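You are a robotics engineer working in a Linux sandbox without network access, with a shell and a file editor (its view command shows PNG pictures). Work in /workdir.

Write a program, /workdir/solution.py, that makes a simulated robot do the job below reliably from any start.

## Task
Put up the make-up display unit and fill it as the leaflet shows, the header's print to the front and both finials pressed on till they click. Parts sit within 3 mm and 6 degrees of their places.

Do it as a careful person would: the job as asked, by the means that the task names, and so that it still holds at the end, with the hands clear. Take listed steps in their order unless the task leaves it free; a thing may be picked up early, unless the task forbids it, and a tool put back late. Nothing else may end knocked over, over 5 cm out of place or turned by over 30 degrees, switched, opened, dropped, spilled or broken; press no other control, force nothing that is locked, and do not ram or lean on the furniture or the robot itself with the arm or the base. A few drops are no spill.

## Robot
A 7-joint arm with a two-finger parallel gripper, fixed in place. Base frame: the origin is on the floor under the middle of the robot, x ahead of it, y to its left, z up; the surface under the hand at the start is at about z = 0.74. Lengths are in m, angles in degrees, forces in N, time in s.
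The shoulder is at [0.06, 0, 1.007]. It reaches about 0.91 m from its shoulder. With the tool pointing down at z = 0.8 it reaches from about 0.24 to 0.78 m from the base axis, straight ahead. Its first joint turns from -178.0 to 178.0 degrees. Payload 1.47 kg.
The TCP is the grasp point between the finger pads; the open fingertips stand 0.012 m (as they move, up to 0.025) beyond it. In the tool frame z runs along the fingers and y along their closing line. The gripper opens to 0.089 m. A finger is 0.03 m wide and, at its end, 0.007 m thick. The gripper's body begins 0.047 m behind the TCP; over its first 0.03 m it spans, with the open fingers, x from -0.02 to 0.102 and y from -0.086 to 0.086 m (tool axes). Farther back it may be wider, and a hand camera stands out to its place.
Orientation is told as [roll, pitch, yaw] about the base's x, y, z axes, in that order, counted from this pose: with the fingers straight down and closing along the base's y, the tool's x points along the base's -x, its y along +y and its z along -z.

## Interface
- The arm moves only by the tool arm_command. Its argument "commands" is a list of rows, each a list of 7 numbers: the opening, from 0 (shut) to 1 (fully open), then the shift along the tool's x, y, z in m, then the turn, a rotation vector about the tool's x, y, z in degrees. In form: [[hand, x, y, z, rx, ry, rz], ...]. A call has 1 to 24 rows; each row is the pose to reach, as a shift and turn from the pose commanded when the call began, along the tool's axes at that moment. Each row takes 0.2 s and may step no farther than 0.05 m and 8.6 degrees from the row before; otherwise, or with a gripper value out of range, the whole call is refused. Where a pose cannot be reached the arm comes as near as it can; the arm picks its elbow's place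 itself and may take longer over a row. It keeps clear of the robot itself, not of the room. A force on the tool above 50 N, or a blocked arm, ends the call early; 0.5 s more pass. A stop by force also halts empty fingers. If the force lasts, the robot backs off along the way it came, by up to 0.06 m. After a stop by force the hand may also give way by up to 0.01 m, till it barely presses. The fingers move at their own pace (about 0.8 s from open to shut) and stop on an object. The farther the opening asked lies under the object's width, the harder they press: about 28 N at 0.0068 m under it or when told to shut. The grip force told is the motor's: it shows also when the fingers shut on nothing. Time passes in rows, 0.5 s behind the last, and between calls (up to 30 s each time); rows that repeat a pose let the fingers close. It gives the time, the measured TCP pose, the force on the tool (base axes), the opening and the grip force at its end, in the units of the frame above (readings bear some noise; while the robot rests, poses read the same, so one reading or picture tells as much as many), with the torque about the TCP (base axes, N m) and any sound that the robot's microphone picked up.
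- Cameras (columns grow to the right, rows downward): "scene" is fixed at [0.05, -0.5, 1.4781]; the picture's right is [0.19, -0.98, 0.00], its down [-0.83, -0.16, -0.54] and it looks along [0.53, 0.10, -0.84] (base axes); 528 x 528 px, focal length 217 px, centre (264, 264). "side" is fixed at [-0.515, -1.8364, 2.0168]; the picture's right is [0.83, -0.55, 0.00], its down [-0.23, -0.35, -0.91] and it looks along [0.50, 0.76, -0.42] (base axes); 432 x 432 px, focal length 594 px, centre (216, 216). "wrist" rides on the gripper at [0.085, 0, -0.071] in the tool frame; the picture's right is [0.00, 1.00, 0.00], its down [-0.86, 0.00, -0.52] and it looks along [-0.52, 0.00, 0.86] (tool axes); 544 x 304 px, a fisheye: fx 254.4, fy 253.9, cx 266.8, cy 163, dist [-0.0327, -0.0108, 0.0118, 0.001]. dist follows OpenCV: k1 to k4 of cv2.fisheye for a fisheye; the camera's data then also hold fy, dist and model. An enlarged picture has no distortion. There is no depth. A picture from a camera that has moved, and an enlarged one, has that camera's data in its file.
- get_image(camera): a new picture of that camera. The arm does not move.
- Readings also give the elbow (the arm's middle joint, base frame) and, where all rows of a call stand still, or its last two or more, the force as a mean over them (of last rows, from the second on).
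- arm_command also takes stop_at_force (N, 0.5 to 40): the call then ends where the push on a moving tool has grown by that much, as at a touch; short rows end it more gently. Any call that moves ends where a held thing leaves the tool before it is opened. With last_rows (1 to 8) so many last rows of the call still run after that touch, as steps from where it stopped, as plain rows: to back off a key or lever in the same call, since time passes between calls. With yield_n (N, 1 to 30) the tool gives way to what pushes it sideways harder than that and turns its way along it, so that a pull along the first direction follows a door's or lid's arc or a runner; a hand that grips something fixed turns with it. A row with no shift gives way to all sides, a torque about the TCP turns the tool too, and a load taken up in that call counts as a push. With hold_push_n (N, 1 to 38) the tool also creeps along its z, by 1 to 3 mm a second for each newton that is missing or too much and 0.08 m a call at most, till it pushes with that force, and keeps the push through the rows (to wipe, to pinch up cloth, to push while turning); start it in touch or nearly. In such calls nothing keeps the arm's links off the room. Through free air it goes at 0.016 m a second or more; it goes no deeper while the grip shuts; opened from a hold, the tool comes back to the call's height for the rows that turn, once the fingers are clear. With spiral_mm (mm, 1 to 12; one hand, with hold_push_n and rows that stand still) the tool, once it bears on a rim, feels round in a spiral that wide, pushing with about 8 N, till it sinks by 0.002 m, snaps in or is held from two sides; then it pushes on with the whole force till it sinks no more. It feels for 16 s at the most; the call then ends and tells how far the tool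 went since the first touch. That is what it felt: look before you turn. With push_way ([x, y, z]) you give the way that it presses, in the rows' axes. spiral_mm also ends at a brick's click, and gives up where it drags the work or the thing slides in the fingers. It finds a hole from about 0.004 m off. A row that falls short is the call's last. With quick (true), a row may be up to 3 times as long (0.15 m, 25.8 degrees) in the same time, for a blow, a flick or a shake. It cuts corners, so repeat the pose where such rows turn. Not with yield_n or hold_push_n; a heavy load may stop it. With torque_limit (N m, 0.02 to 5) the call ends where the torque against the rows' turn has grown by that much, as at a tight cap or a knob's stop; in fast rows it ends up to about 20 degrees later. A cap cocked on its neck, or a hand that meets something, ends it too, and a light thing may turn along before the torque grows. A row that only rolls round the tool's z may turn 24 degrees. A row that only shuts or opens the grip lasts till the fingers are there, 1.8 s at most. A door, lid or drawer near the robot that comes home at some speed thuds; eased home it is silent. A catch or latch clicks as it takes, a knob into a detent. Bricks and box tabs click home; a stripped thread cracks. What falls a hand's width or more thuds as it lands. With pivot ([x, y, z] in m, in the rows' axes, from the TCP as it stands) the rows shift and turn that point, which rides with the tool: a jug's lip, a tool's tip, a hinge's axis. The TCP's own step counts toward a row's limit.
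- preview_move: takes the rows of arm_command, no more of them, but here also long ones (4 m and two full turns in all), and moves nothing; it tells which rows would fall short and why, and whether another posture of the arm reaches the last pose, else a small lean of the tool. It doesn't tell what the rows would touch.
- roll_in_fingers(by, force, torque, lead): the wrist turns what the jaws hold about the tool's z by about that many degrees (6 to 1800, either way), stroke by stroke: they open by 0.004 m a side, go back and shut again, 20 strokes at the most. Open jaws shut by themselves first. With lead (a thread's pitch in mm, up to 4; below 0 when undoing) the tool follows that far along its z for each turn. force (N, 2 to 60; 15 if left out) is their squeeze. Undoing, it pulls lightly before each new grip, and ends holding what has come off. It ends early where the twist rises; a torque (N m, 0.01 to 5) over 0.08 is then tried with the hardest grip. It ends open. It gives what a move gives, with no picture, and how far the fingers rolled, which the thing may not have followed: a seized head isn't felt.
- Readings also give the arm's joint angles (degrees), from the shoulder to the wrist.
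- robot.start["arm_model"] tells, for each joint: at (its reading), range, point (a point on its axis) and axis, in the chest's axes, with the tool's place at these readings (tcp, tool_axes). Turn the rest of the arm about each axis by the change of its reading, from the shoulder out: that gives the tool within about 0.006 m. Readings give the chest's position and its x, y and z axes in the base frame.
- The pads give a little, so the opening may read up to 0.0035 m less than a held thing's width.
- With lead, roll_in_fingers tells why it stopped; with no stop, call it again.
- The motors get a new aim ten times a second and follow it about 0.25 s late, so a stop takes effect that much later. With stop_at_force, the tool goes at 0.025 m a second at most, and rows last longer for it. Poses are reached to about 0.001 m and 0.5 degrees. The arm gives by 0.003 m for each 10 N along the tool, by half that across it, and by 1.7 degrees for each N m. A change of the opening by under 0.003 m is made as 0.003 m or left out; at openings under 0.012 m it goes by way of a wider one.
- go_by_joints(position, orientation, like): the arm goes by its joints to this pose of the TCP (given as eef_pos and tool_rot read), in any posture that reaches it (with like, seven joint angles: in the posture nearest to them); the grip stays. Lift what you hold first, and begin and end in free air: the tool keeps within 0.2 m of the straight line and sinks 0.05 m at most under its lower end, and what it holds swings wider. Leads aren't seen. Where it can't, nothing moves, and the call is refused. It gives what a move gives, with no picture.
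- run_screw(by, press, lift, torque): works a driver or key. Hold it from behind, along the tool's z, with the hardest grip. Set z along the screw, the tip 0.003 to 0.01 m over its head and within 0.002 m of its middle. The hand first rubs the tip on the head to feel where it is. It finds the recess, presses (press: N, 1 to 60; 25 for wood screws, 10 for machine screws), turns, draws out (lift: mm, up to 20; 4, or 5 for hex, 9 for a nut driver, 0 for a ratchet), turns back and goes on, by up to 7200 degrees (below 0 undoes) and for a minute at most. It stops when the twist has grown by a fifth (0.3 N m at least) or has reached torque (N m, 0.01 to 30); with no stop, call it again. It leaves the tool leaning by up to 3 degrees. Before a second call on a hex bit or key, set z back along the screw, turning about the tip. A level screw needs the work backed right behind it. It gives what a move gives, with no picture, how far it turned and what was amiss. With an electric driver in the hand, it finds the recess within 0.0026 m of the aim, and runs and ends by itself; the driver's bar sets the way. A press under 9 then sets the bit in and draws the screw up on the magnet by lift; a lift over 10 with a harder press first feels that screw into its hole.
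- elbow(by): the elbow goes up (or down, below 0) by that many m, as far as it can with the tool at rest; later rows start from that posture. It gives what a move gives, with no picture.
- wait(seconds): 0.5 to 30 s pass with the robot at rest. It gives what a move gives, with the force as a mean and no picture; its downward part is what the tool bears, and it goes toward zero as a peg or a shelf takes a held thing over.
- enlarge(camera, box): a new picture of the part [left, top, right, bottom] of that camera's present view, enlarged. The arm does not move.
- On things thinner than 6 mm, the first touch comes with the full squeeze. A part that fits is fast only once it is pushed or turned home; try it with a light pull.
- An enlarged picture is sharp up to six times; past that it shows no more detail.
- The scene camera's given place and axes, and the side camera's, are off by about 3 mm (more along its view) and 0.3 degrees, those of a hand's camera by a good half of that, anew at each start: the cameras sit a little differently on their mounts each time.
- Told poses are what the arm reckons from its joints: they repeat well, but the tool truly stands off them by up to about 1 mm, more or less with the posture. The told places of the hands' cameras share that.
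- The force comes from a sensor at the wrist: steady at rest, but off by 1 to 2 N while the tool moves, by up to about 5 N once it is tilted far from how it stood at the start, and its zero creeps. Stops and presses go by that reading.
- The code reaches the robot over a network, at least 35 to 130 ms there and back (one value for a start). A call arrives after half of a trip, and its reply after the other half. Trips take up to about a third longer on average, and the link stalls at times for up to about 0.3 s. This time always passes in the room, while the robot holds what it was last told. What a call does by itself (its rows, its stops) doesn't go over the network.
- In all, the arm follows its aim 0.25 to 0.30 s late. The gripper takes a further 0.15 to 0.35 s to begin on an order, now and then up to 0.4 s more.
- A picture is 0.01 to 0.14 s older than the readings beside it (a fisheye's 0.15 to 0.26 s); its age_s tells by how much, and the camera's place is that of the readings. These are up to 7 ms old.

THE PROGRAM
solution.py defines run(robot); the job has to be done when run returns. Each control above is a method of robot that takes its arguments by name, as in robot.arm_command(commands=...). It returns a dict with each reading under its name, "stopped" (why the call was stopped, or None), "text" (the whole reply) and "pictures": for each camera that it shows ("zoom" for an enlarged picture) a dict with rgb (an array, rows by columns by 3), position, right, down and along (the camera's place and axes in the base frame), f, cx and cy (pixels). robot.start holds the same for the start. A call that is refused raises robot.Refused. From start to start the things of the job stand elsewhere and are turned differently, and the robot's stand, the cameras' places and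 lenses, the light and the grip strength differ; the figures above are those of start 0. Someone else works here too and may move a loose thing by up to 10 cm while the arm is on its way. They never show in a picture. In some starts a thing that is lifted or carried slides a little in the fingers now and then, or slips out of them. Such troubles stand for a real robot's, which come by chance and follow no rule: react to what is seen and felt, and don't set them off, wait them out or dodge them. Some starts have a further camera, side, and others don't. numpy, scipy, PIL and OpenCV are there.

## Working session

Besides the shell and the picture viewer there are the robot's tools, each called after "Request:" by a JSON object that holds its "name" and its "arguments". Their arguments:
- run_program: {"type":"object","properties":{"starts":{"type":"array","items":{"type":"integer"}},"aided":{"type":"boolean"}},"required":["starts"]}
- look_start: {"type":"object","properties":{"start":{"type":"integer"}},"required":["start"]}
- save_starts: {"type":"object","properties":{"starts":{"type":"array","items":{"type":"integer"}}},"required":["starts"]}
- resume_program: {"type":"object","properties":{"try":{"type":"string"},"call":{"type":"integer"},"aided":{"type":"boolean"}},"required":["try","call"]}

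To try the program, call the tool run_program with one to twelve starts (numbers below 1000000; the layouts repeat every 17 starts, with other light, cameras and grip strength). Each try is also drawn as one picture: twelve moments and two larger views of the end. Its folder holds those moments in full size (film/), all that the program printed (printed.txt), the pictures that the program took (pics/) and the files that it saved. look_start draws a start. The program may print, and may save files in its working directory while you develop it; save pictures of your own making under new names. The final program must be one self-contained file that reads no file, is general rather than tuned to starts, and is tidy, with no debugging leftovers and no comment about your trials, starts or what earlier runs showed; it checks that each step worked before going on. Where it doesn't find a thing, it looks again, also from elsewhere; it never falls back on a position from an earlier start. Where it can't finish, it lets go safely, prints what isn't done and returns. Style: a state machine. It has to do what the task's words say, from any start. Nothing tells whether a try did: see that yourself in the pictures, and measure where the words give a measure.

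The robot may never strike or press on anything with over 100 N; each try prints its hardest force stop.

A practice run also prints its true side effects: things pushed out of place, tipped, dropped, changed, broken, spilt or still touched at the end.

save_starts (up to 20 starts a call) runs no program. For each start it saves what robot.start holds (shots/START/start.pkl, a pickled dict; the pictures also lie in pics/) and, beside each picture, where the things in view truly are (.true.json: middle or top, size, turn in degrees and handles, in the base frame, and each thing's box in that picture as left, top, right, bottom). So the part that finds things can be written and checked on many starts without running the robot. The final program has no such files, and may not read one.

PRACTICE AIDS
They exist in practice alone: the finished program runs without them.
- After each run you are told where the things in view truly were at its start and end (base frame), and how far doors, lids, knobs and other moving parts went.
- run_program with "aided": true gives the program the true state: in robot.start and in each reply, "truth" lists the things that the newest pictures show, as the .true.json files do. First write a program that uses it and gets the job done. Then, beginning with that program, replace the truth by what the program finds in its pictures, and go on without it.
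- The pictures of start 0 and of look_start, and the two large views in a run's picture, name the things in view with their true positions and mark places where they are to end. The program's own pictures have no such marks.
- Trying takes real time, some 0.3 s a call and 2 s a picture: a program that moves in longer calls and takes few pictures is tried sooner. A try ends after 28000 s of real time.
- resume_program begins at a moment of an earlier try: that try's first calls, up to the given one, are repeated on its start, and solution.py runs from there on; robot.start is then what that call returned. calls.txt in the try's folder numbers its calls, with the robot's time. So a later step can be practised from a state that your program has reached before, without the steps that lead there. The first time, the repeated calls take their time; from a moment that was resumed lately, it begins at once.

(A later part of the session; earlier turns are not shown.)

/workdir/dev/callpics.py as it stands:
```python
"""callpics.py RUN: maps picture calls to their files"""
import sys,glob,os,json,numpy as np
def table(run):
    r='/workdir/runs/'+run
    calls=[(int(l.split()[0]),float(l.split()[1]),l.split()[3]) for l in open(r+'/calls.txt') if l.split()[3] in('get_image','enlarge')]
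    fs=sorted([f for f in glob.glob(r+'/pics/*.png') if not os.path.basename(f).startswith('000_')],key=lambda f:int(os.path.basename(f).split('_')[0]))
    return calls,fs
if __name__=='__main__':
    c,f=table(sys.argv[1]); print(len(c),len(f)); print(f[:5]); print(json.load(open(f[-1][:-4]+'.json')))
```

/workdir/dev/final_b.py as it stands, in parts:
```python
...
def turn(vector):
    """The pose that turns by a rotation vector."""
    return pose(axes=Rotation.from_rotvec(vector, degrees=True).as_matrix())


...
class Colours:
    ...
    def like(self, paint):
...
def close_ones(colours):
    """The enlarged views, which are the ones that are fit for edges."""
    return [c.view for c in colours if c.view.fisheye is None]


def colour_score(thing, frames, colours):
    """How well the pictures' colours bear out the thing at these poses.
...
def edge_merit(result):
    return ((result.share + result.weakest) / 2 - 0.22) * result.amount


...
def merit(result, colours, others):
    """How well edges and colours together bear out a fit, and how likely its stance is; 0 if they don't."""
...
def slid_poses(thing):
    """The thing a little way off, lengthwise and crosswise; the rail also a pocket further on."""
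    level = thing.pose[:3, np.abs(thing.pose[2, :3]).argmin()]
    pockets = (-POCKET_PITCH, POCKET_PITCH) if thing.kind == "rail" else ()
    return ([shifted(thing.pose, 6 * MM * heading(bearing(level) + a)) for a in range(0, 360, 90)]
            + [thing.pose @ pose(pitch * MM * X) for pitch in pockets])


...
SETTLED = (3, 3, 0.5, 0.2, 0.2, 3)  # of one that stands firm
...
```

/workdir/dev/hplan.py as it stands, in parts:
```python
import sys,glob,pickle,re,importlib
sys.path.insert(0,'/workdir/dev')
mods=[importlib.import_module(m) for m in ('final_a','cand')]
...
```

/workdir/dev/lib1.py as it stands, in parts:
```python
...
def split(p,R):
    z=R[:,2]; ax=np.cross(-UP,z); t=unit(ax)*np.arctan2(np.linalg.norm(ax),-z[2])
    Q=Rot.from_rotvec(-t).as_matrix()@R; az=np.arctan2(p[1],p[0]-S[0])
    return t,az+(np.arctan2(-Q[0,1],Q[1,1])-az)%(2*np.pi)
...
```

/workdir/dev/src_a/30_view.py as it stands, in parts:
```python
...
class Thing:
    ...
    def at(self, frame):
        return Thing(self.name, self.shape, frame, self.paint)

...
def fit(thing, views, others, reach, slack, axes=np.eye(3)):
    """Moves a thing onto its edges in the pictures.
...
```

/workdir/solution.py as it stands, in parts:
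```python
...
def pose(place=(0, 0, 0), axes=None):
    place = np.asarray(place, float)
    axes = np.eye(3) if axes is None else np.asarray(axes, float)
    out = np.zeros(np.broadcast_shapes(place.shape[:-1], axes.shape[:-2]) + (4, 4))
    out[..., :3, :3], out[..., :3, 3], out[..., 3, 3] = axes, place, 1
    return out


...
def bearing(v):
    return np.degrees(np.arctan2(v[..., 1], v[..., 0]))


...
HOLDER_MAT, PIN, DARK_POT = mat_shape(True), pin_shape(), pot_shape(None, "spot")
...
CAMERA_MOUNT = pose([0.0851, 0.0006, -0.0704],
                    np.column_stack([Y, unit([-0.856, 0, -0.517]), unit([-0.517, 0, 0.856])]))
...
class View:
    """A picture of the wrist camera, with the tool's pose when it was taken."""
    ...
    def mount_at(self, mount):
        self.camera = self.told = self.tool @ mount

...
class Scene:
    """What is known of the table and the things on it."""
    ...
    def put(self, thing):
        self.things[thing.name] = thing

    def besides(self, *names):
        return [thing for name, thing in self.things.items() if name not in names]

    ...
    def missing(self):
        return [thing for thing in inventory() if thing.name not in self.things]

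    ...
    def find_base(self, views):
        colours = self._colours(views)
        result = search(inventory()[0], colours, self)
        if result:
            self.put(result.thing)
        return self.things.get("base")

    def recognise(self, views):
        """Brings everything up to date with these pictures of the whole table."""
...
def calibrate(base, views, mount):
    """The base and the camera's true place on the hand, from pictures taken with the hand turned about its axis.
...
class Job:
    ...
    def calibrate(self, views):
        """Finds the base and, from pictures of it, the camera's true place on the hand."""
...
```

View /workdir/v/a.png

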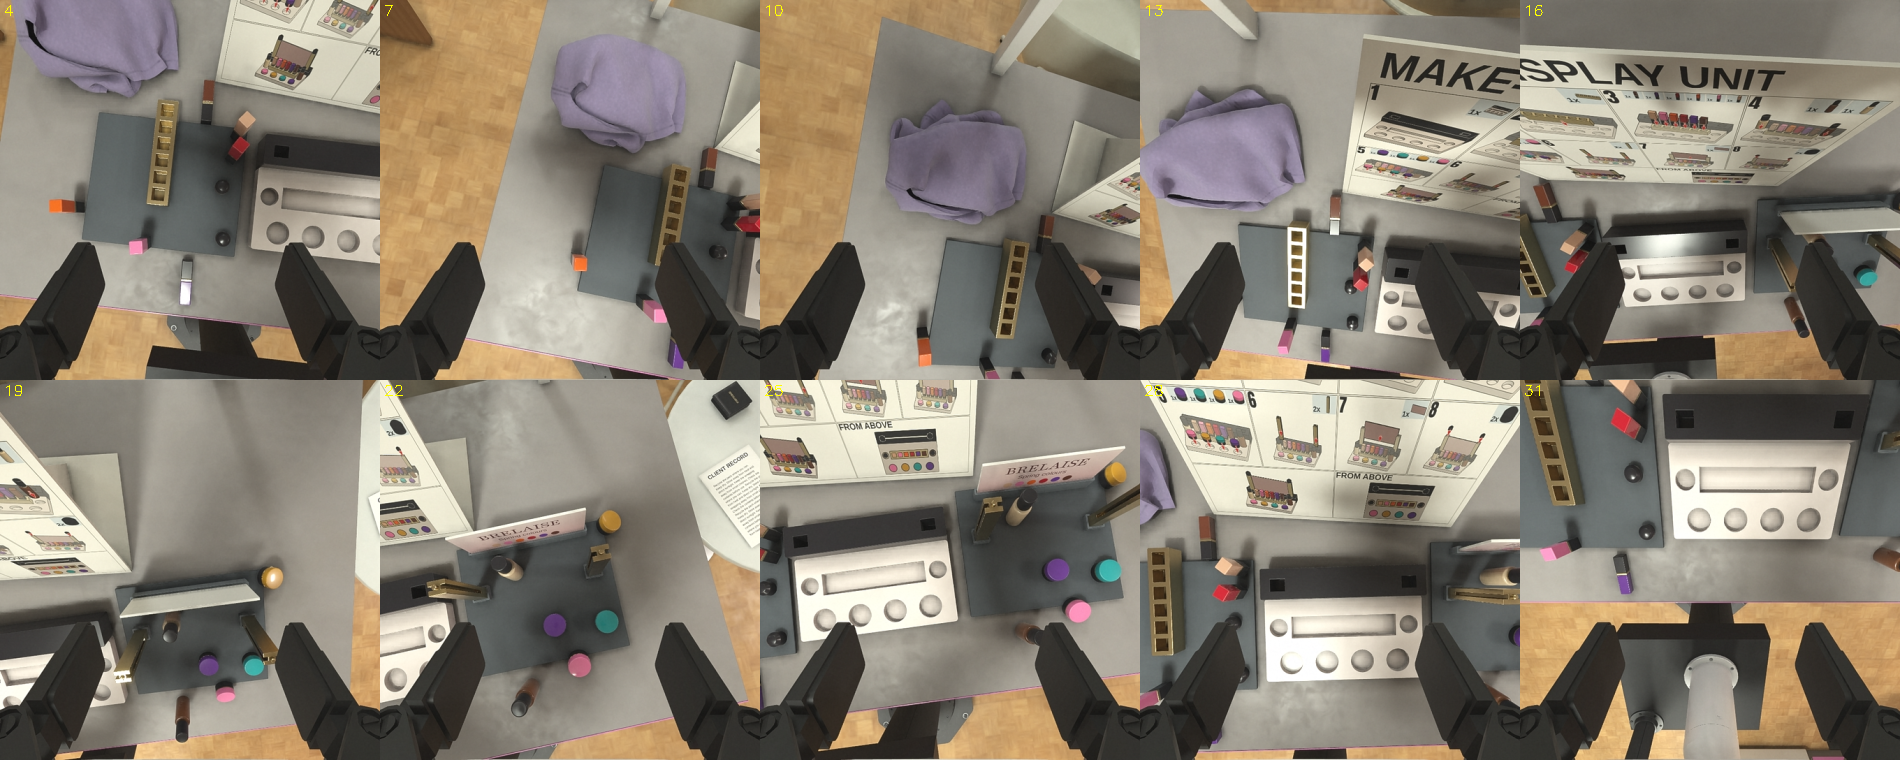

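```bash
cd /workdir && cat > dev/resurvey.py <<'EOF'
"""resurvey.py RUN: repeats the first survey of a clean run from its saved pictures"""
import sys,json,pickle,time; sys.path[:0]=['/workdir','/workdir/dev']
from solution import *
import solution as S
from callpics import table
def load(f):
    j=json.load(open(f[:-4]+'.json')); j['rgb']=cv2.imread(f)[...,::-1].copy(); return j
def rounds(run):
    c,f=table(run); by={a[0]:b for a,b in zip(c,f)}
    kinds=[l.split()[-1] for l in open(f'/workdir/runs/{run}/calls.txt')]
    return c,f,by,kinds
def desc(t): return f'{t.name}: {(t.middle*1000).round(1)} tilt {t.tilt:.1f} yaw {bearing(t.pose[:3,0]):.1f} {"H" if t.shape is HOLDER_MAT else ""}'
def first(run,attempts=1,verbose=True):
    c,f=table(run); scene=Scene()
    views=[View(load(x),0.0887,CAMERA_MOUNT) for x in f[:20]]
    base=scene.find_base(views); close=[View(load(x),0.0887,CAMERA_MOUNT) for x in f[20:26]]
    base,mount=calibrate(base,close,CAMERA_MOUNT); scene.put(base)
    for v in views: v.mount_at(mount)
    for a in range(attempts):
        if a: views=views[-20:]+[View(load(x),0.0887,mount) for x in f[6+20*a:26+20*a]]
        scene.recognise(views)
        if verbose: print(a,'missing',[t.name for t in scene.missing()]); [print('   ',desc(t)) for t in scene.besides()]
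    return scene,views,mount
if __name__=='__main__':
    first(sys.argv[1],int(sys.argv[2]))
EOF
time python3 dev/resurvey.py 057_start86492 3
```

```text
0 missing []
    base: [482.  -70.6 763. ] tilt 0.1 yaw -90.0 
    leaflet: [774.5 -51.9 860.9] tilt 34.8 yaw -97.0 
    first mat: [482.3 219.4 744. ] tilt 0.0 yaw 89.9 
    second mat: [ 502.1 -362.8  755. ] tilt 0.0 yaw -90.6 H
    header: [ 599.2 -363.7  798. ] tilt 0.0 yaw -90.6 
    left post: [ 528.3 -262.9  818.5] tilt 0.0 yaw -91.0 
    right post: [ 526.1 -463.2  818.5] tilt 0.0 yaw -90.3 
    rail: [529.3 226.3 764. ] tilt 0.0 yaw 0.6 
    pink pot: [ 378.5 -404.4  758.8] tilt 22.7 yaw -113.8 
    gold pot: [ 601.9 -508.   758.3] tilt 22.3 yaw -78.4 
    teal pot: [ 435.9 -464.2  760.5] tilt 0.0 yaw 116.3 
    purple pot: [ 448.9 -379.2  760.5] tilt 0.0 yaw 65.3 
    light bottle: [ 553.6 -327.3  792. ] tilt 0.0 yaw -97.0 
    dark bottle: [ 352.8 -314.9  784. ] tilt 0.0 yaw 103.8 
    pink lipstick: [376.3 241.5 785. ] tilt 0.0 yaw 11.4 
    orange lipstick: [422.1 368.5 777. ] tilt 0.0 yaw 100.8 
    red lipstick: [541.1 107.4 785. ] tilt 0.0 yaw -122.9 
    purple lipstick: [317.4 163.8 749.5] tilt 90.0 yaw -71.1 
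    beige lipstick: [580.2 102.4 785. ] tilt 0.0 yaw -38.9 
    brown lipstick: [635.4 161.6 749.5] tilt 90.0 yaw -87.9 
    left finial: [397.3 109.4 758.2] tilt 0.0 yaw -136.8 
    right finial: [486.3 120.3 758.2] tilt 0.0 yaw 13.6 
1 missing []
    base: [482.  -70.6 763. ] tilt 0.1 yaw -90.0 
    leaflet: [774.5 -51.9 860.9] tilt 34.8 yaw -97.0 
    first mat: [482.3 219.4 744. ] tilt 0.0 yaw 89.9 
    second mat: [ 502.1 -362.8  755. ] tilt 0.0 yaw -90.6 H
    header: [ 599.2 -363.7  798. ] tilt 0.0 yaw -90.6 
    left post: [ 528.3 -262.9  818.5] tilt 0.0 yaw -91.0 
    right post: [ 526.1 -463.2  818.5] tilt 0.0 yaw -90.3 
    rail: [529.3 226.3 764. ] tilt 0.0 yaw 0.6 
    pink pot: [ 378.5 -404.4  758.8] tilt 22.7 yaw -113.8 
    gold pot: [ 601.9 -508.   758.3] tilt 22.3 yaw -78.4 
    teal pot: [ 435.9 -464.2  760.5] tilt 0.0 yaw 116.3 
    purple pot: [ 448.9 -379.2  760.5] tilt 0.0 yaw 65.3 
    light bottle: [ 553.6 -327.3  792. ] tilt 0.0 yaw -97.0 
    dark bottle: [ 352.8 -314.9  784. ] tilt 0.0 yaw 103.8 
    pink lipstick: [376.3 241.5 785. ] tilt 0.0 yaw 11.4 
    orange lipstick: [422.1 368.5 777. ] tilt 0.0 yaw 100.8 
    red lipstick: [541.1 107.4 785. ] tilt 0.0 yaw -122.9 
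    purple lipstick: [317.4 163.8 749.5] tilt 90.0 yaw -71.1 
    beige lipstick: [580.2 102.4 785. ] tilt 0.0 yaw -38.9 
    brown lipstick: [635.4 161.6 749.5] tilt 90.0 yaw -87.9 
    left finial: [397.3 109.4 758.2] tilt 0.0 yaw -136.8 
    right finial: [486.3 120.3 758.2] tilt 0.0 yaw 13.6 
2 missing []
    base: [482.  -70.6 763. ] tilt 0.1 yaw -90.0 
    leaflet: [774.5 -51.9 860.9] tilt 34.8 yaw -97.0 
    first mat: [482.3 219.4 744. ] tilt 0.0 yaw 89.9 
    second mat: [ 502.1 -362.8  755. ] tilt 0.0 yaw -90.6 H
    header: [ 599.2 -363.7  798. ] tilt 0.0 yaw -90.6 
    left post: [ 528.3 -262.9  818.5] tilt 0.0 yaw -91.0 
    right post: [ 526.1 -463.2  818.5] tilt 0.0 yaw -90.3 
    rail: [529.3 226.3 764. ] tilt 0.0 yaw 0.6 
    pink pot: [ 378.5 -404.4  758.8] tilt 22.7 yaw -113.8 
    gold pot: [ 601.9 -508.   758.3] tilt 22.3 yaw -78.4 
    teal pot: [ 435.9 -464.2  760.5] tilt 0.0 yaw 116.3 
    purple pot: [ 448.9 -379.2  760.5] tilt 0.0 yaw 65.3 
    light bottle: [ 553.6 -327.3  792. ] tilt 0.0 yaw -97.0 
    dark bottle: [ 352.8 -314.9  784. ] tilt 0.0 yaw 103.8 
    pink lipstick: [376.3 241.5 785. ] tilt 0.0 yaw 11.4 
    orange lipstick: [422.1 368.5 777. ] tilt 0.0 yaw 100.8 
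    red lipstick: [541.1 107.4 785. ] tilt 0.0 yaw -122.9 
    purple lipstick: [317.4 163.8 749.5] tilt 90.0 yaw -71.1 
    beige lipstick: [580.2 102.4 785. ] tilt 0.0 yaw -38.9 
    brown lipstick: [635.4 161.6 749.5] tilt 90.0 yaw -87.9 
    left finial: [397.3 109.4 758.2] tilt 0.0 yaw -136.8 
    right finial: [486.3 120.3 758.2] tilt 0.0 yaw 13.6 
real	1m21.618s
user	1m26.694s
sys	0m0.835s
```

```bash
cd /workdir && nproc; cat > dev/reseed.py <<'EOF'
import os; os.environ['OMP_NUM_THREADS']=os.environ['OPENBLAS_NUM_THREADS']='1'
import sys; sys.path[:0]=['/workdir','/workdir/dev']
from resurvey import *
from multiprocessing import Pool
cv2.setNumThreads(1)
def one(a):
    run,seed,w=a
    c,f=table(run); scene=Scene(); scene.rng=np.random.default_rng(seed)
    views=[View(load(x),w,CAMERA_MOUNT) for x in f[:20]]
    base=scene.find_base(views); close=[View(load(x),w,CAMERA_MOUNT) for x in f[20:26]]
    base,mount=calibrate(base,close,CAMERA_MOUNT); scene.put(base)
    for v in views: v.mount_at(mount)
    scene.recognise(views)
    return f"{run} {seed} {w} missing {[t.name for t in scene.missing()]} | "+' | '.join(desc(t) for t in scene.besides() if t.kind in('leaflet','mat','header'))
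if __name__=='__main__':
    jobs=[(sys.argv[1],0,w) for w in (0.0888,0.0889,0.0886)]+[(sys.argv[1],s,0.0888) for s in range(1,int(sys.argv[2]))]
    with Pool(os.cpu_count()) as p:
        for s in p.imap(one,jobs): print(s,flush=True)
EOF
time python3 dev/reseed.py 057_start86492 6
```

```text
2
057_start86492 0 0.0888 missing ['header'] | leaflet: [773.5 -53.  862.3] tilt 35.0 yaw -96.3  | first mat: [482.3 219.4 744. ] tilt 0.0 yaw 89.9  | second mat: [ 494.4 -362.8  755. ] tilt 0.0 yaw -90.7 H
057_start86492 0 0.0889 missing [] | leaflet: [772.5 -51.6 862. ] tilt 34.9 yaw -96.1  | first mat: [482.3 219.4 744. ] tilt 0.0 yaw 89.9  | second mat: [ 502.1 -362.9  755. ] tilt 0.0 yaw -90.6 H | header: [ 599.2 -363.7  798. ] tilt 0.0 yaw -90.6 
057_start86492 0 0.0886 missing [] | leaflet: [775.9 -54.  861.9] tilt 35.1 yaw -97.1  | first mat: [482.3 219.4 744. ] tilt 0.0 yaw 89.9  | second mat: [ 502.1 -362.9  755. ] tilt 0.0 yaw -90.6 H | header: [ 599.2 -363.7  798. ] tilt 0.0 yaw -90.6 
057_start86492 1 0.0888 missing [] | leaflet: [772.4 -52.5 861.9] tilt 34.9 yaw -95.7  | first mat: [482.3 219.4 744. ] tilt 0.0 yaw 89.9  | second mat: [ 502.1 -362.9  755. ] tilt 0.0 yaw -90.6 H | header: [ 599.2 -363.7  798. ] tilt 0.0 yaw -90.6 
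057_start86492 2 0.0888 missing [] | leaflet: [772.3 -52.4 862.1] tilt 34.9 yaw -95.9  | first mat: [482.3 219.4 744. ] tilt 0.0 yaw 89.9  | second mat: [ 502.1 -362.9  755. ] tilt 0.0 yaw -90.6 H | header: [ 599.2 -363.7  798. ] tilt 0.0 yaw -90.6 
057_start86492 3 0.0888 missing [] | leaflet: [776.2 -45.1 862.5] tilt 34.7 yaw -92.6  | first mat: [482.3 219.4 744. ] tilt 0.0 yaw 89.9  | second mat: [ 502.1 -362.9  755. ] tilt 0.0 yaw -90.6 H | header: [ 599.2 -363.7  798. ] tilt 0.0 yaw -90.6 
057_start86492 4 0.0888 missing [] | leaflet: [772.5 -54.6 861.4] tilt 34.8 yaw -97.3  | first mat: [482.3 219.4 744. ] tilt 0.0 yaw 89.9  | second mat: [ 502.1 -362.9  755. ] tilt 0.0 yaw -90.6 H | header: [ 599.2 -363.7  798. ] tilt 0.0 yaw -90.6 
057_start86492 5 0.0888 missing [] | leaflet: [772.2 -51.6 862.2] tilt 34.9 yaw -95.9  | first mat: [482.3 219.4 744. ] tilt 0.0 yaw 89.9  | second mat: [ 502.1 -362.9  755. ] tilt 0.0 yaw -90.6 H | header: [ 599.2 -363.7  798. ] tilt 0.0 yaw -90.6 
real	3m45.961s
user	7m2.302s
sys	0m2.004s
```

```bash
cd /workdir && sed -n 150,330p src/30_view.py; cat > dev/t1.py <<'EOF'
import sys; sys.path[:0]=['/workdir','/workdir/dev']
from resurvey import *
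run='057_start86492'; w=0.0888
c,f=table(run); scene=Scene()
views=[View(load(x),w,CAMERA_MOUNT) for x in f[:20]]
base=scene.find_base(views); close=[View(load(x),w,CAMERA_MOUNT) for x in f[20:26]]
base,mount=calibrate(base,close,CAMERA_MOUNT); scene.put(base)
for v in views: v.mount_at(mount)
_ffa=S.fit_from_afar
def ffa(thing,views,others):
    r=_ffa(thing,views,others)
    if thing.kind in('mat','header'): print('  afar',desc(thing),'->',desc(r.thing),f'{r.share:.2f}/{r.weakest:.2f}/{r.amount:.0f} em {edge_merit(r):.1f}')
    return r
S.fit_from_afar=ffa
_s=S.search
def srch(thing,colours,scene):
    r=_s(thing,colours,scene)
    if thing.kind in('mat','header'):
        print('search',thing.name,r and desc(r.thing))
        if r:
            for p in slid_poses(r.thing):
                q=fit(r.thing.at(p),close_ones(colours),scene.besides(),0.004,SETTLED); print('    slid',desc(q.thing),f'{q.share:.2f}/{q.weakest:.2f}/{q.amount:.0f} em {edge_merit(q):.1f} merit {merit(q,colours,scene.besides()):.2f}')
        if thing.kind=='header':
            t=thing.at(pose([0.5992,-0.3637,0.748])@turn(-90.6*Z)); q=fit(t,close_ones(colours),scene.besides(),0.004,SETTLED)
            print('   true',desc(q.thing),f'{q.share:.2f}/{q.weakest:.2f}/{q.amount:.0f}',colour_score(q.thing,q.thing.pose,colours),merit(q,colours,scene.besides()))
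            ims=[np.hstack([cv2.resize(c.view.rgb[...,::-1],(400,400)),cv2.resize(np.dstack([c.like('card')*255]*3).astype(np.uint8),(400,400))]) for c in colours if c.view.fisheye is None][4:8]
            cv2.imwrite('v/a.png',np.vstack([np.hstack(ims[:2]),np.hstack(ims[2:])])); sys.exit()
    return r
S.search=srch
scene.recognise(views)
EOF
python3 dev/t1.py
```

```text
# -------------------------------------------------------------- edge fitting

Match = namedtuple("Match", "index points normals offsets strength weight pixel")
# The share of a thing's visible edges that was found, the same in the worst direction, and their amount.
Fit = namedtuple("Fit", "thing share weakest amount")


def visible_outline(view, thing, others):
    """Indices of the thing's outline points that this view shows."""
    points, _, weight = thing.shape.outline(apply(inverse(thing.pose), view.eye[None])[0])
    world = apply(thing.pose, points)
    index = np.flatnonzero((weight > 0) & view.inside(view.project(world)))
    lifted = world[index] + unit(view.eye - world[index]) * 2.5 * MM
    keep = ~view.hidden(lifted, others)
    back = inverse(thing.pose)
    keep &= ~thing.shape.blocks(apply(back, view.eye[None])[0], apply(back, lifted),
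                                -0.3 * MM - 0.3 * thing.shape.bevels[:, None, None])
    return index[keep]


def match_edges(view, thing, index, reach):
    """Looks across each outline point for the picture's edge, up to reach away.

    Each match says that the point has to move by its offset along its normal.
    """
    points, tangents, weight = thing.shape.outline(apply(inverse(thing.pose), view.eye[None])[0])
    points, tangents = apply(thing.pose, points[index]), tangents[index] @ thing.pose[:3, :3].T
    normals = unit(np.cross(tangents, points - view.eye))
    here = view.project(points)
    along = view.project(points + tangents * MM) - here
    across = unit(along)[:, ::-1] * [1, -1]
    gain = dot(view.project(points + normals * MM) - here, across) / MM
    across, gain = across * np.sign(gain)[:, None], np.maximum(np.abs(gain), 1.0)
    stride = np.maximum(reach * gain / 10, 0.5)
    steps = np.arange(-12, 13)
    slide = np.array([-1, 0, 1]) * min(thing.shape.step / 3, 1.5 * MM) / MM
    pixels = (here[:, None, None] + (stride[:, None] * steps)[..., None, None] * across[:, None, None]
              + slide[:, None] * along[:, None, None])
    profile = view.sample(view.shade, pixels).mean(2)
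    change = np.linalg.norm(profile[:, 2:] - profile[:, :-2], axis=-1) / np.minimum(stride, 1.5)[:, None]
    before, middle, after = change[:, :-2], change[:, 1:-1], change[:, 2:]
    away = steps[2:-2] * stride[:, None] / np.maximum(reach * gain, 1.5)[:, None]
    merit = (middle >= before) * (middle >= after) * middle / (middle + 0.3) * np.exp(-1.2 * away ** 2)
    best = merit.argmax(1)
    rows = np.arange(len(best))
    a, b, c = before[rows, best], middle[rows, best], after[rows, best]
    shift = steps[2:-2][best] + np.clip(0.5 * (a - c) / np.minimum(a - 2 * b + c, -1e-6), -0.5, 0.5)
    strength = (merit[rows, best] > 0) * b ** 2 / (b ** 2 + 0.09 ** 2)
    return Match(index, points, normals, shift * stride / gain, strength, weight[index], 1 / gain)


def match_weights(match, scale):
    scale = np.maximum(scale, 0.7 * match.pixel)
    return (match.weight * match.strength / (1 + (match.offsets / scale) ** 2) ** 2
            / ((0.3 * MM) ** 2 + (0.6 * match.pixel) ** 2))


def nudged(frame, step, about):
    """The pose after a shift step[:3] and a turn step[3:] (radians) about a point."""
    return shifted(turned_about(frame, about, np.degrees(step[3:])), step[:3])


def edge_equations(match, about, scale):
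    """Rows and weights of the least-squares step for a shift and a turn."""
    rows = np.hstack([match.normals, np.cross(match.points - about, match.normals)])
    return rows, match_weights(match, scale) * min(1.0, 30 / max(match.weight.sum(), 1))


def fit(thing, views, others, reach, slack, axes=np.eye(3)):
    """Moves a thing onto its edges in the pictures.

    slack holds how far its present pose may be off, along (mm) and about
    (degrees) the given axes.
    """
    start = thing
    frame = np.kron(np.eye(2), axes)
    prior = frame @ np.diag(1 / np.r_[np.multiply(slack[:3], MM), np.radians(slack[3:])] ** 2) @ frame.T
    reaches = [r for r in reach * 0.7 ** np.arange(8) if r > MM] + [MM, MM]
    for count, reach in enumerate(reaches):
        if count % 3 == 0:
            shown = [(view, visible_outline(view, thing, others)) for view in views]
        matches = [match_edges(view, thing, index, reach) for view, index in shown if len(index) > 3]
        if not matches:
            return Fit(start, 0.0, 0.0, 0.0)
        drift = np.r_[thing.middle - start.middle, np.radians(turn_of(thing.pose @ inverse(start.pose)))]
        left, right = prior.copy(), -prior @ drift
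        for match in matches:
            rows, weights = edge_equations(match, thing.middle, reach / 2)
            left += rows.T @ (rows * weights[:, None])
            right += rows.T @ (weights * match.offsets)
        thing = thing.at(nudged(thing.pose, np.linalg.solve(left, right), thing.middle))
    _, _, normals, offsets, strength, weight, pixel = (np.concatenate(column) for column in zip(*matches))
    found = weight * strength / (1 + (offsets / np.maximum(0.5 * MM, 0.6 * pixel)) ** 4)
    share = found.sum() / (weight.sum() + 3)
    borne, shown = ((normals.T * w) @ normals + 3 * part * np.eye(3) for w, part in ((found, share), (weight, 1)))
    return Fit(thing, share, np.linalg.eigvals(np.linalg.solve(shown, borne)).real.min(), weight.sum())


def register(view, things):
    """Moves the camera from its told place to where the picture shows it to be among the things."""
    prior = 1 / np.r_[[MM] * 3, np.radians([0.15] * 3)] ** 2
    shown = [(t, visible_outline(view, t, [other for other in things if other is not t])) for t in things]
    for reach in 0.004 * 0.7 ** np.arange(5):
        drift = np.r_[view.eye - place_of(view.told), np.radians(turn_of(view.camera @ inverse(view.told)))]
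        left, right = np.diag(prior), -prior * drift
        for match in (match_edges(view, thing, index, reach) for thing, index in shown if len(index) > 3):
            rows, weights = edge_equations(match, view.eye, reach / 2)
            left += rows.T @ (rows * weights[:, None])
            right -= rows.T @ (weights * match.offsets)
        view.camera = nudged(view.camera, np.linalg.solve(left, right), view.eye)
  afar first mat: [480. 218. 744.] tilt 0.0 yaw 91.0  -> first mat: [482.1 219.3 743.4] tilt 0.2 yaw 89.9  0.64/0.58/412 em 160.8
  afar first mat: [477.4 217.  744. ] tilt 0.0 yaw -166.7  -> first mat: [478.5 216.5 744.4] tilt 0.1 yaw -167.2  0.12/0.10/375 em -40.9
search first mat first mat: [482.1 219.3 743.4] tilt 0.2 yaw 89.9 
    slid first mat: [482.1 224.7 743.2] tilt 0.3 yaw 89.9  0.40/0.12/404 em 17.0 merit 0.86
    slid first mat: [476.8 219.3 743.6] tilt 0.2 yaw 90.0  0.39/0.16/407 em 20.6 merit 1.05
    slid first mat: [482.1 214.3 742.9] tilt 0.3 yaw 89.9  0.40/0.13/417 em 17.9 merit 0.89
    slid first mat: [486.3 219.3 743.8] tilt 0.2 yaw 90.0  0.43/0.21/399 em 38.8 merit 1.94
  afar second mat: [475.9 222.5 744. ] tilt 0.0 yaw 86.8  -> second mat: [482.1 219.4 743.5] tilt 0.1 yaw 89.9  0.62/0.57/407 em 152.2
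  afar second mat: [488.  214.2 744. ] tilt 0.0 yaw -96.7  -> second mat: [484.1 218.6 744.1] tilt 0.3 yaw -91.1  0.36/0.32/390 em 48.1
  afar second mat: [477.7 221.5 744. ] tilt 0.0 yaw -66.5  -> second mat: [477.  221.4 744.3] tilt 0.0 yaw -66.2  0.10/0.08/323 em -42.5
  afar second mat: [ 494.1 -361.6  744. ] tilt 0.0 yaw 86.6  -> second mat: [ 499.4 -363.7  743.8] tilt 0.1 yaw 87.8  0.30/0.27/376 em 23.8
  afar second mat: [ 505.9 -359.5  744. ] tilt 0.0 yaw 171.2  -> second mat: [ 506.3 -359.3  743.9] tilt 0.1 yaw 170.9  0.15/0.13/368 em -28.3
  afar second mat: [ 502.2 -354.   744. ] tilt 0.0 yaw -163.9  -> second mat: [ 502.8 -354.3  743.9] tilt 0.1 yaw -163.7  0.12/0.10/362 em -39.1
  afar second mat: [459.3 235.6 744. ] tilt 0.0 yaw 179.7  -> second mat: [461.3 238.6 745. ] tilt 0.1 yaw 180.0  0.25/0.09/300 em -15.2
  afar second mat: [469.3 220.8 744. ] tilt 0.0 yaw -158.1  -> second mat: [471.  220.2 743.6] tilt 0.1 yaw -158.5  0.10/0.09/320 em -40.2
  afar second mat: [ 495.8 -366.6  744. ] tilt 0.0 yaw 95.3  -> second mat: [ 497.1 -364.2  743.1] tilt 0.2 yaw 91.5  0.26/0.22/382 em 6.5
  afar second mat: [ 493.6 -361.5  744. ] tilt 0.0 yaw 87.5  -> second mat: [ 494.7 -362.6  744.1] tilt 0.1 yaw 89.0  0.34/0.20/375 em 18.9
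  afar second mat: [ 494.6 -359.3  744. ] tilt 0.0 yaw -87.4  -> second mat: [ 498.4 -363.3  743.4] tilt 0.3 yaw -89.9  0.29/0.19/373 em 8.0
search second mat second mat: [ 494.7 -362.6  744.1] tilt 0.1 yaw 89.0 
    slid second mat: [ 489.7 -362.7  744.2] tilt 0.2 yaw 89.3  0.36/0.17/373 em 15.5 merit 0.61
    slid second mat: [ 494.7 -366.9  743.8] tilt 0.1 yaw 89.3  0.24/0.14/374 em -11.4 merit 0.00
    slid second mat: [ 502.2 -362.8  744.2] tilt 0.1 yaw 89.3  0.56/0.45/375 em 106.7 merit 4.30
    slid second mat: [ 494.8 -356.7  743.7] tilt 0.1 yaw 89.2  0.19/0.12/369 em -24.3 merit 0.00
  afar header: [ 262.1 -308.4  820.9] tilt 20.1 yaw -85.4  -> header: [ 263.9 -308.3  821.4] tilt 19.5 yaw -83.8  0.11/0.05/179 em -25.2
search header None
   true header: [ 599.  -363.7  798.4] tilt 0.1 yaw -90.6  0.72/0.70/615 (np.float64(-3.347541981908862), np.float64(7.763609623362652)) 0
```

View /workdir/v/a.png

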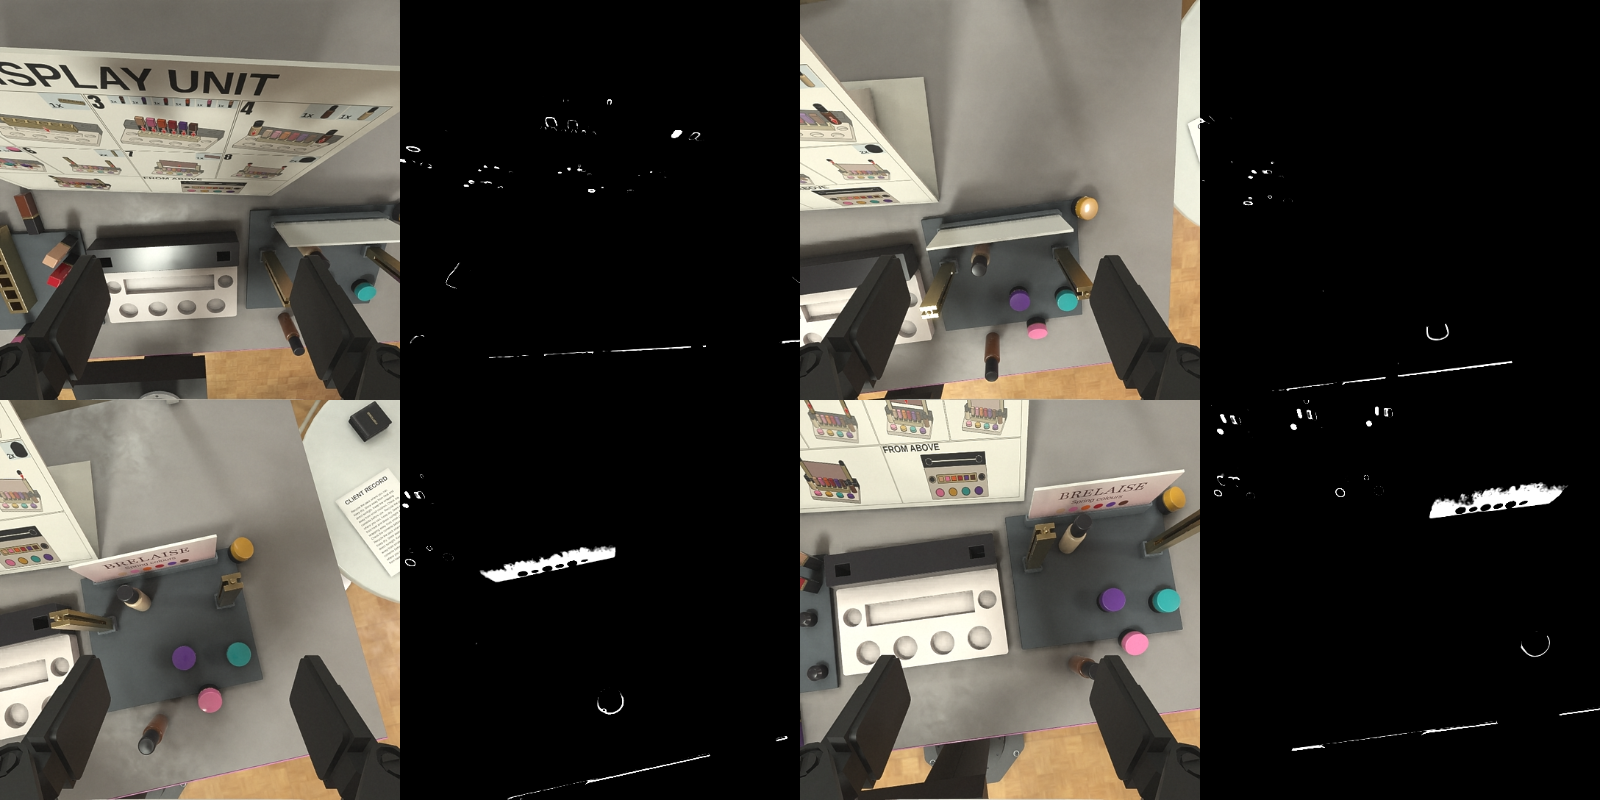

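```bash
cd /workdir && cat src/20_shapes.py; for d in runs/*; do n=$(ls $d/pics 2>/dev/null | wc -l); [ $n -gt 70 ] && echo -n "$(basename $d) "; done; echo; df -h /workdir | tail -1; ls sv | head -50 | tr '\n' ' '
```

```text
# -------------------------------------------------------------------- shapes

Solid = namedtuple("Solid", "centre half round bevel paint")
Skin = namedtuple("Skin", "points normals paints")
OWN = "own"  # stands for the paint that tells one thing of a kind from the others


def corners(solid):
    flat = heading(np.arange(0, 360, 30))[:, :2] if solid.round else [[1, 1], [1, -1], [-1, -1], [-1, 1]]
    return solid.centre + solid.half * np.vstack([np.c_[flat, np.full(len(flat), z)] for z in (-1, 1)])


class Shape:
    """Solids and edges of a thing, given in mm. Its origin is mid-foot, z is up."""

    def __init__(self, kind, step, symmetry):
        self.kind, self.step = kind, step * MM
        self.symmetry = symmetry  # equal turns about z; 0 for a round thing
        self.solids, self.tubes, self._edges = [], [], []

    def _edge(self, points, tangents, first, second, bevel, weight):
        """Edge points with the normals of the two faces that meet there."""
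        self._edges.append(np.hstack([
            np.broadcast_to(a, (len(points), np.shape(a)[-1]))
            for a in (points, tangents, first, second, [bevel * MM], [weight])]))

    def line(self, middle, tangent, half, first, second, bevel=0.0, weight=1.0):
        points = np.multiply(middle, MM) + spread(half * MM, self.step)[:, None] * tangent
        self._edge(points, tangent, first, second, bevel, weight)

    def ring(self, centre, radius, first, second, bevel=0.0, weight=1.0):
        """A level circle; the faces' normals are given as (outward, upward)."""
        out = heading(spread(180, np.degrees(self.step / (abs(radius) * MM))))
        self._edge((np.array(centre) + radius * out) * MM, np.cross(Z, out),
                   unit(first[0] * out + first[1] * Z), unit(second[0] * out + second[1] * Z),
                   bevel, weight)

    def frame(self, centre, size, first, second, bevel=0.0, weight=1.0, corner=1.5):
        """A level rectangle; the faces' normals are given as (outward, upward)."""
        for i, along in ((0, Y), (1, X)):
            for out in (np.eye(3)[i], -np.eye(3)[i]):
                self.line(np.array(centre) + out * size[i] / 2, along, size[1 - i] / 2 - corner,
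                          unit(first[0] * out + first[1] * Z), unit(second[0] * out + second[1] * Z),
                          bevel, weight)

    def solid(self, size, span, paint=None, at=(0, 0), bevel=0.0, round=False):
        self.solids.append(Solid(np.array([*at, np.mean(span)]) * MM,
                                 np.array([*size, span[1] - span[0]]) * MM / 2,
                                 round, bevel * MM, paint))

    def box(self, size, span, paint, at=(0, 0), bevel=0.5, corner=None, top=1.0, foot=0.5):
        corner = bevel if corner is None else corner
        self.solid(size, span, paint, at, corner)
        for sx in (-1, 1):
            for sy in (-1, 1):
                self.line([at[0] + sx * size[0] / 2, at[1] + sy * size[1] / 2, np.mean(span)], Z,
                          (span[1] - span[0]) / 2 - bevel - 0.5, sx * X, sy * Y, corner)
        for z, up, weight in ((span[1], 1, top), (span[0], -1, foot)):
            if weight:
                self.frame([*at, z], size, (1, 0), (0, up), bevel, weight, corner + 1)

    def cylinder(self, diameter, span, paint, bevel=0.5, top=1.0, foot=0.5):
        self.solid((diameter, diameter), span, paint, bevel=bevel, round=True)
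        half = (span[1] - span[0]) / 2 - bevel
        self.tubes.append((diameter / 2 * MM, np.mean(span) * MM + spread(half * MM, self.step)))
        for z, up, weight in ((span[1], 1, top), (span[0], -1, foot)):
            if weight:
                self.ring([0, 0, z], diameter / 2, (1, 0), (0, up), bevel, weight)

    def done(self):
        self.edges = np.vstack(self._edges) if self._edges else np.zeros((0, 14))
        self.centres = np.array([s.centre for s in self.solids])
        self.halves = np.array([s.half for s in self.solids])
        self.rounds = np.array([s.round for s in self.solids])
        self.bevels = np.array([s.bevel for s in self.solids])
        low, high = (self.centres - self.halves).min(0), (self.centres + self.halves).max(0)
        self.middle, self.radius = (low + high) / 2, np.linalg.norm(high - low) / 2
        self.height = high[2]
        self.corners = np.vstack([corners(s) for s in self.solids])
        self.skin = self._skin() if self._edges else None
        return self

    def _skin(self):
        """Patches of the surface: their middles, normals and paints.

        The normals' lengths go with the areas, so that a view sums them to about 1.
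        """
        rng, parts = np.random.default_rng(0), []
        step = max(self.radius / 10, 5.5 * MM)
        for s in self.solids:
            ticks = [spread(h, step) for h in s.half]
            for i in (2,) if s.round else range(3):
                for sign in (-1, 1):
                    grid = np.stack(np.meshgrid(*ticks[:i], sign * s.half[i], *ticks[i + 1:]), -1).reshape(-1, 3)
                    grid += rng.uniform(-1, 1, grid.shape) * s.half / [len(t) for t in ticks] * (np.arange(3) != i)
                    area = 4 * np.prod(s.half) / s.half[i] / len(grid)
                    grid = grid[np.hypot(*grid.T[:2]) < s.half[0]] if s.round else grid
                    parts.append((s.centre + grid, np.tile(sign * area * np.eye(3)[i], (len(grid), 1)), s.paint))
            for z in ticks[2] if s.round else ():
                out = heading(spread(180, 36) + rng.uniform(0, 36))
                area = 4 * np.pi * s.half[0] * s.half[2] / len(out) / len(ticks[2])
                parts.append((s.centre + s.half[0] * out + z * Z, area * out, s.paint))
        points, normals = (np.vstack([p[i] for p in parts]) for i in (0, 1))
        paints = np.array([p[2] or "" for p in parts for _ in p[0]])
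        bare = self.distance(points + unit(normals) * 0.3 * MM) > 0
        return Skin(points[bare], 4 * normals[bare] / np.linalg.norm(normals[bare], axis=1).sum(), paints[bare])

    def outline(self, eye):
        """Edge points as seen from eye (own axes): points, tangents, weights."""
        points, tangents, first, second = np.split(self.edges[:, :12], 4, axis=1)
        bevel, weight = self.edges[:, 12:13], self.edges[:, 13]
        sight = unit(eye - points)
        facing = np.stack([dot(first, sight), dot(second, sight)])
        crease = facing.min(0) > 0
        diagonal = unit(first + second)
        across = unit(np.cross(tangents, sight))
        across *= np.sign(dot(across, diagonal))[:, None]
        points = points + bevel * (np.where(crease[:, None], diagonal, across) - first - second)
        sharpness = 1 - dot(first, second)
        weight = weight * (facing.max(0) > 0.08)
        faint = (facing.min(0) > 0.15) * sharpness / (2 + 2 * bevel[:, 0] / MM)
        weight *= np.where(crease & (sharpness > 0.01), faint, 1)
        parts = [(points, tangents, weight)]
        for radius, heights in self.tubes:
            off = np.hypot(*eye[:2])
            for side in (-1, 1):
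                out = heading(bearing(eye) + side * np.degrees(np.arccos(radius / max(off, radius))))
                parts.append((radius * out + heights[:, None] * Z, np.tile(Z, (len(heights), 1)),
                              np.full(len(heights), float(off > 0.15 * abs(eye[2])))))
        return [np.concatenate(column) for column in zip(*parts)]

    def first_hit(self, start, way, grow=0.0):
        """At what multiple of its way each ray (own axes) meets the shape; inf if it doesn't."""
        start, way = np.broadcast_arrays(start - self.centres[:, None], way + 1e-9)
        half = self.halves[:, None] + grow
        a, b = (-half - start) / way, (half - start) / way
        enter, leave = np.minimum(a, b), np.maximum(a, b)
        if self.rounds.any():
            k = self.rounds
            start, way = start[k][..., :2], way[k][..., :2]
            mid = -dot(start, way) / dot(way, way)
            nearest = start + mid[..., None] * way
            room = (half[k][..., 0] ** 2 - dot(nearest, nearest)) / dot(way, way)
            reach = np.where(room > 0, np.sqrt(np.abs(room)), -1.0)
            enter[k, :, :2], leave[k, :, :2] = (mid - reach)[..., None], (mid + reach)[..., None]
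        enter, leave = enter.max(-1), leave.min(-1)
        return np.where((enter < leave) & (leave > 0), enter, np.inf).min(0)

    def blocks(self, eye, points, grow):
        """Which points (own axes) this shape hides from the eye."""
        return self.first_hit(eye, points - eye, grow) < 1

    def distance(self, points):
        """Distance of points (own axes) from the shape; below 0 inside it."""
        best = np.full(points.shape[:-1], np.inf, points.dtype)
        for s in self.solids:
            d = np.abs(points - s.centre.astype(points.dtype))
            if s.round:
                d = np.stack([np.hypot(d[..., 0], d[..., 1]), d[..., 2]], -1)
            d -= (s.half[1:] if s.round else s.half).astype(points.dtype)
            outside = np.maximum(d, 0)
            best = np.minimum(best, np.sqrt(dot(outside, outside)) + np.minimum(d.max(-1), 0))
        return best
034_start211 034_start212 034_start213 034_start214 034_start215 034_start216 034_start217 035_start218 035_start219 035_start220 035_start221 035_start222 035_start223 035_start224 036_start225 036_start226 036_start227 036_start5001 036_start6123 036_start7345 036_start8567 038_start5001 041_start5001 042_start306 042_start309 042_start310 042_start312 042_start318 043_start1020 043_start1021 043_start1022 043_start1023 043_start1024 043_start1025 044_start1026 044_start1027 044_start1028 044_start1029 044_start1030 044_start1031 045_start1032 045_start1033 045_start1034 045_start1035 045_start1036 057_start20411 057_start31577 057_start42803 057_start53919 057_start64250 057_start75386 057_start86492 
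/dev/vda        252G   17G   65G  21% /
1.pk 10.pk 11.pk 12.pk 13.pk 16.pk 1700.pk 1701.pk 1702.pk 1703.pk 1704.pk 1705.pk 1706.pk 1707.pk 1708.pk 1709.pk 1710.pk 1711.pk 1712.pk 1713.pk 1714.pk 1715.pk 1716.pk 18.pk 2.pk 21.pk 22.pk 23.pk 3.pk 4.pk 5.pk 6.pk 7.pk 8.pk 9.pk drops1700.pkl drops1701.pkl drops1702.pkl drops1703.pkl drops1704.pkl drops1705.pkl drops1706.pkl drops1707.pkl drops1708.pkl drops1709.pkl drops1710.pkl drops1711.pkl drops1712.pkl drops1713.pkl drops1714.pkl 
```

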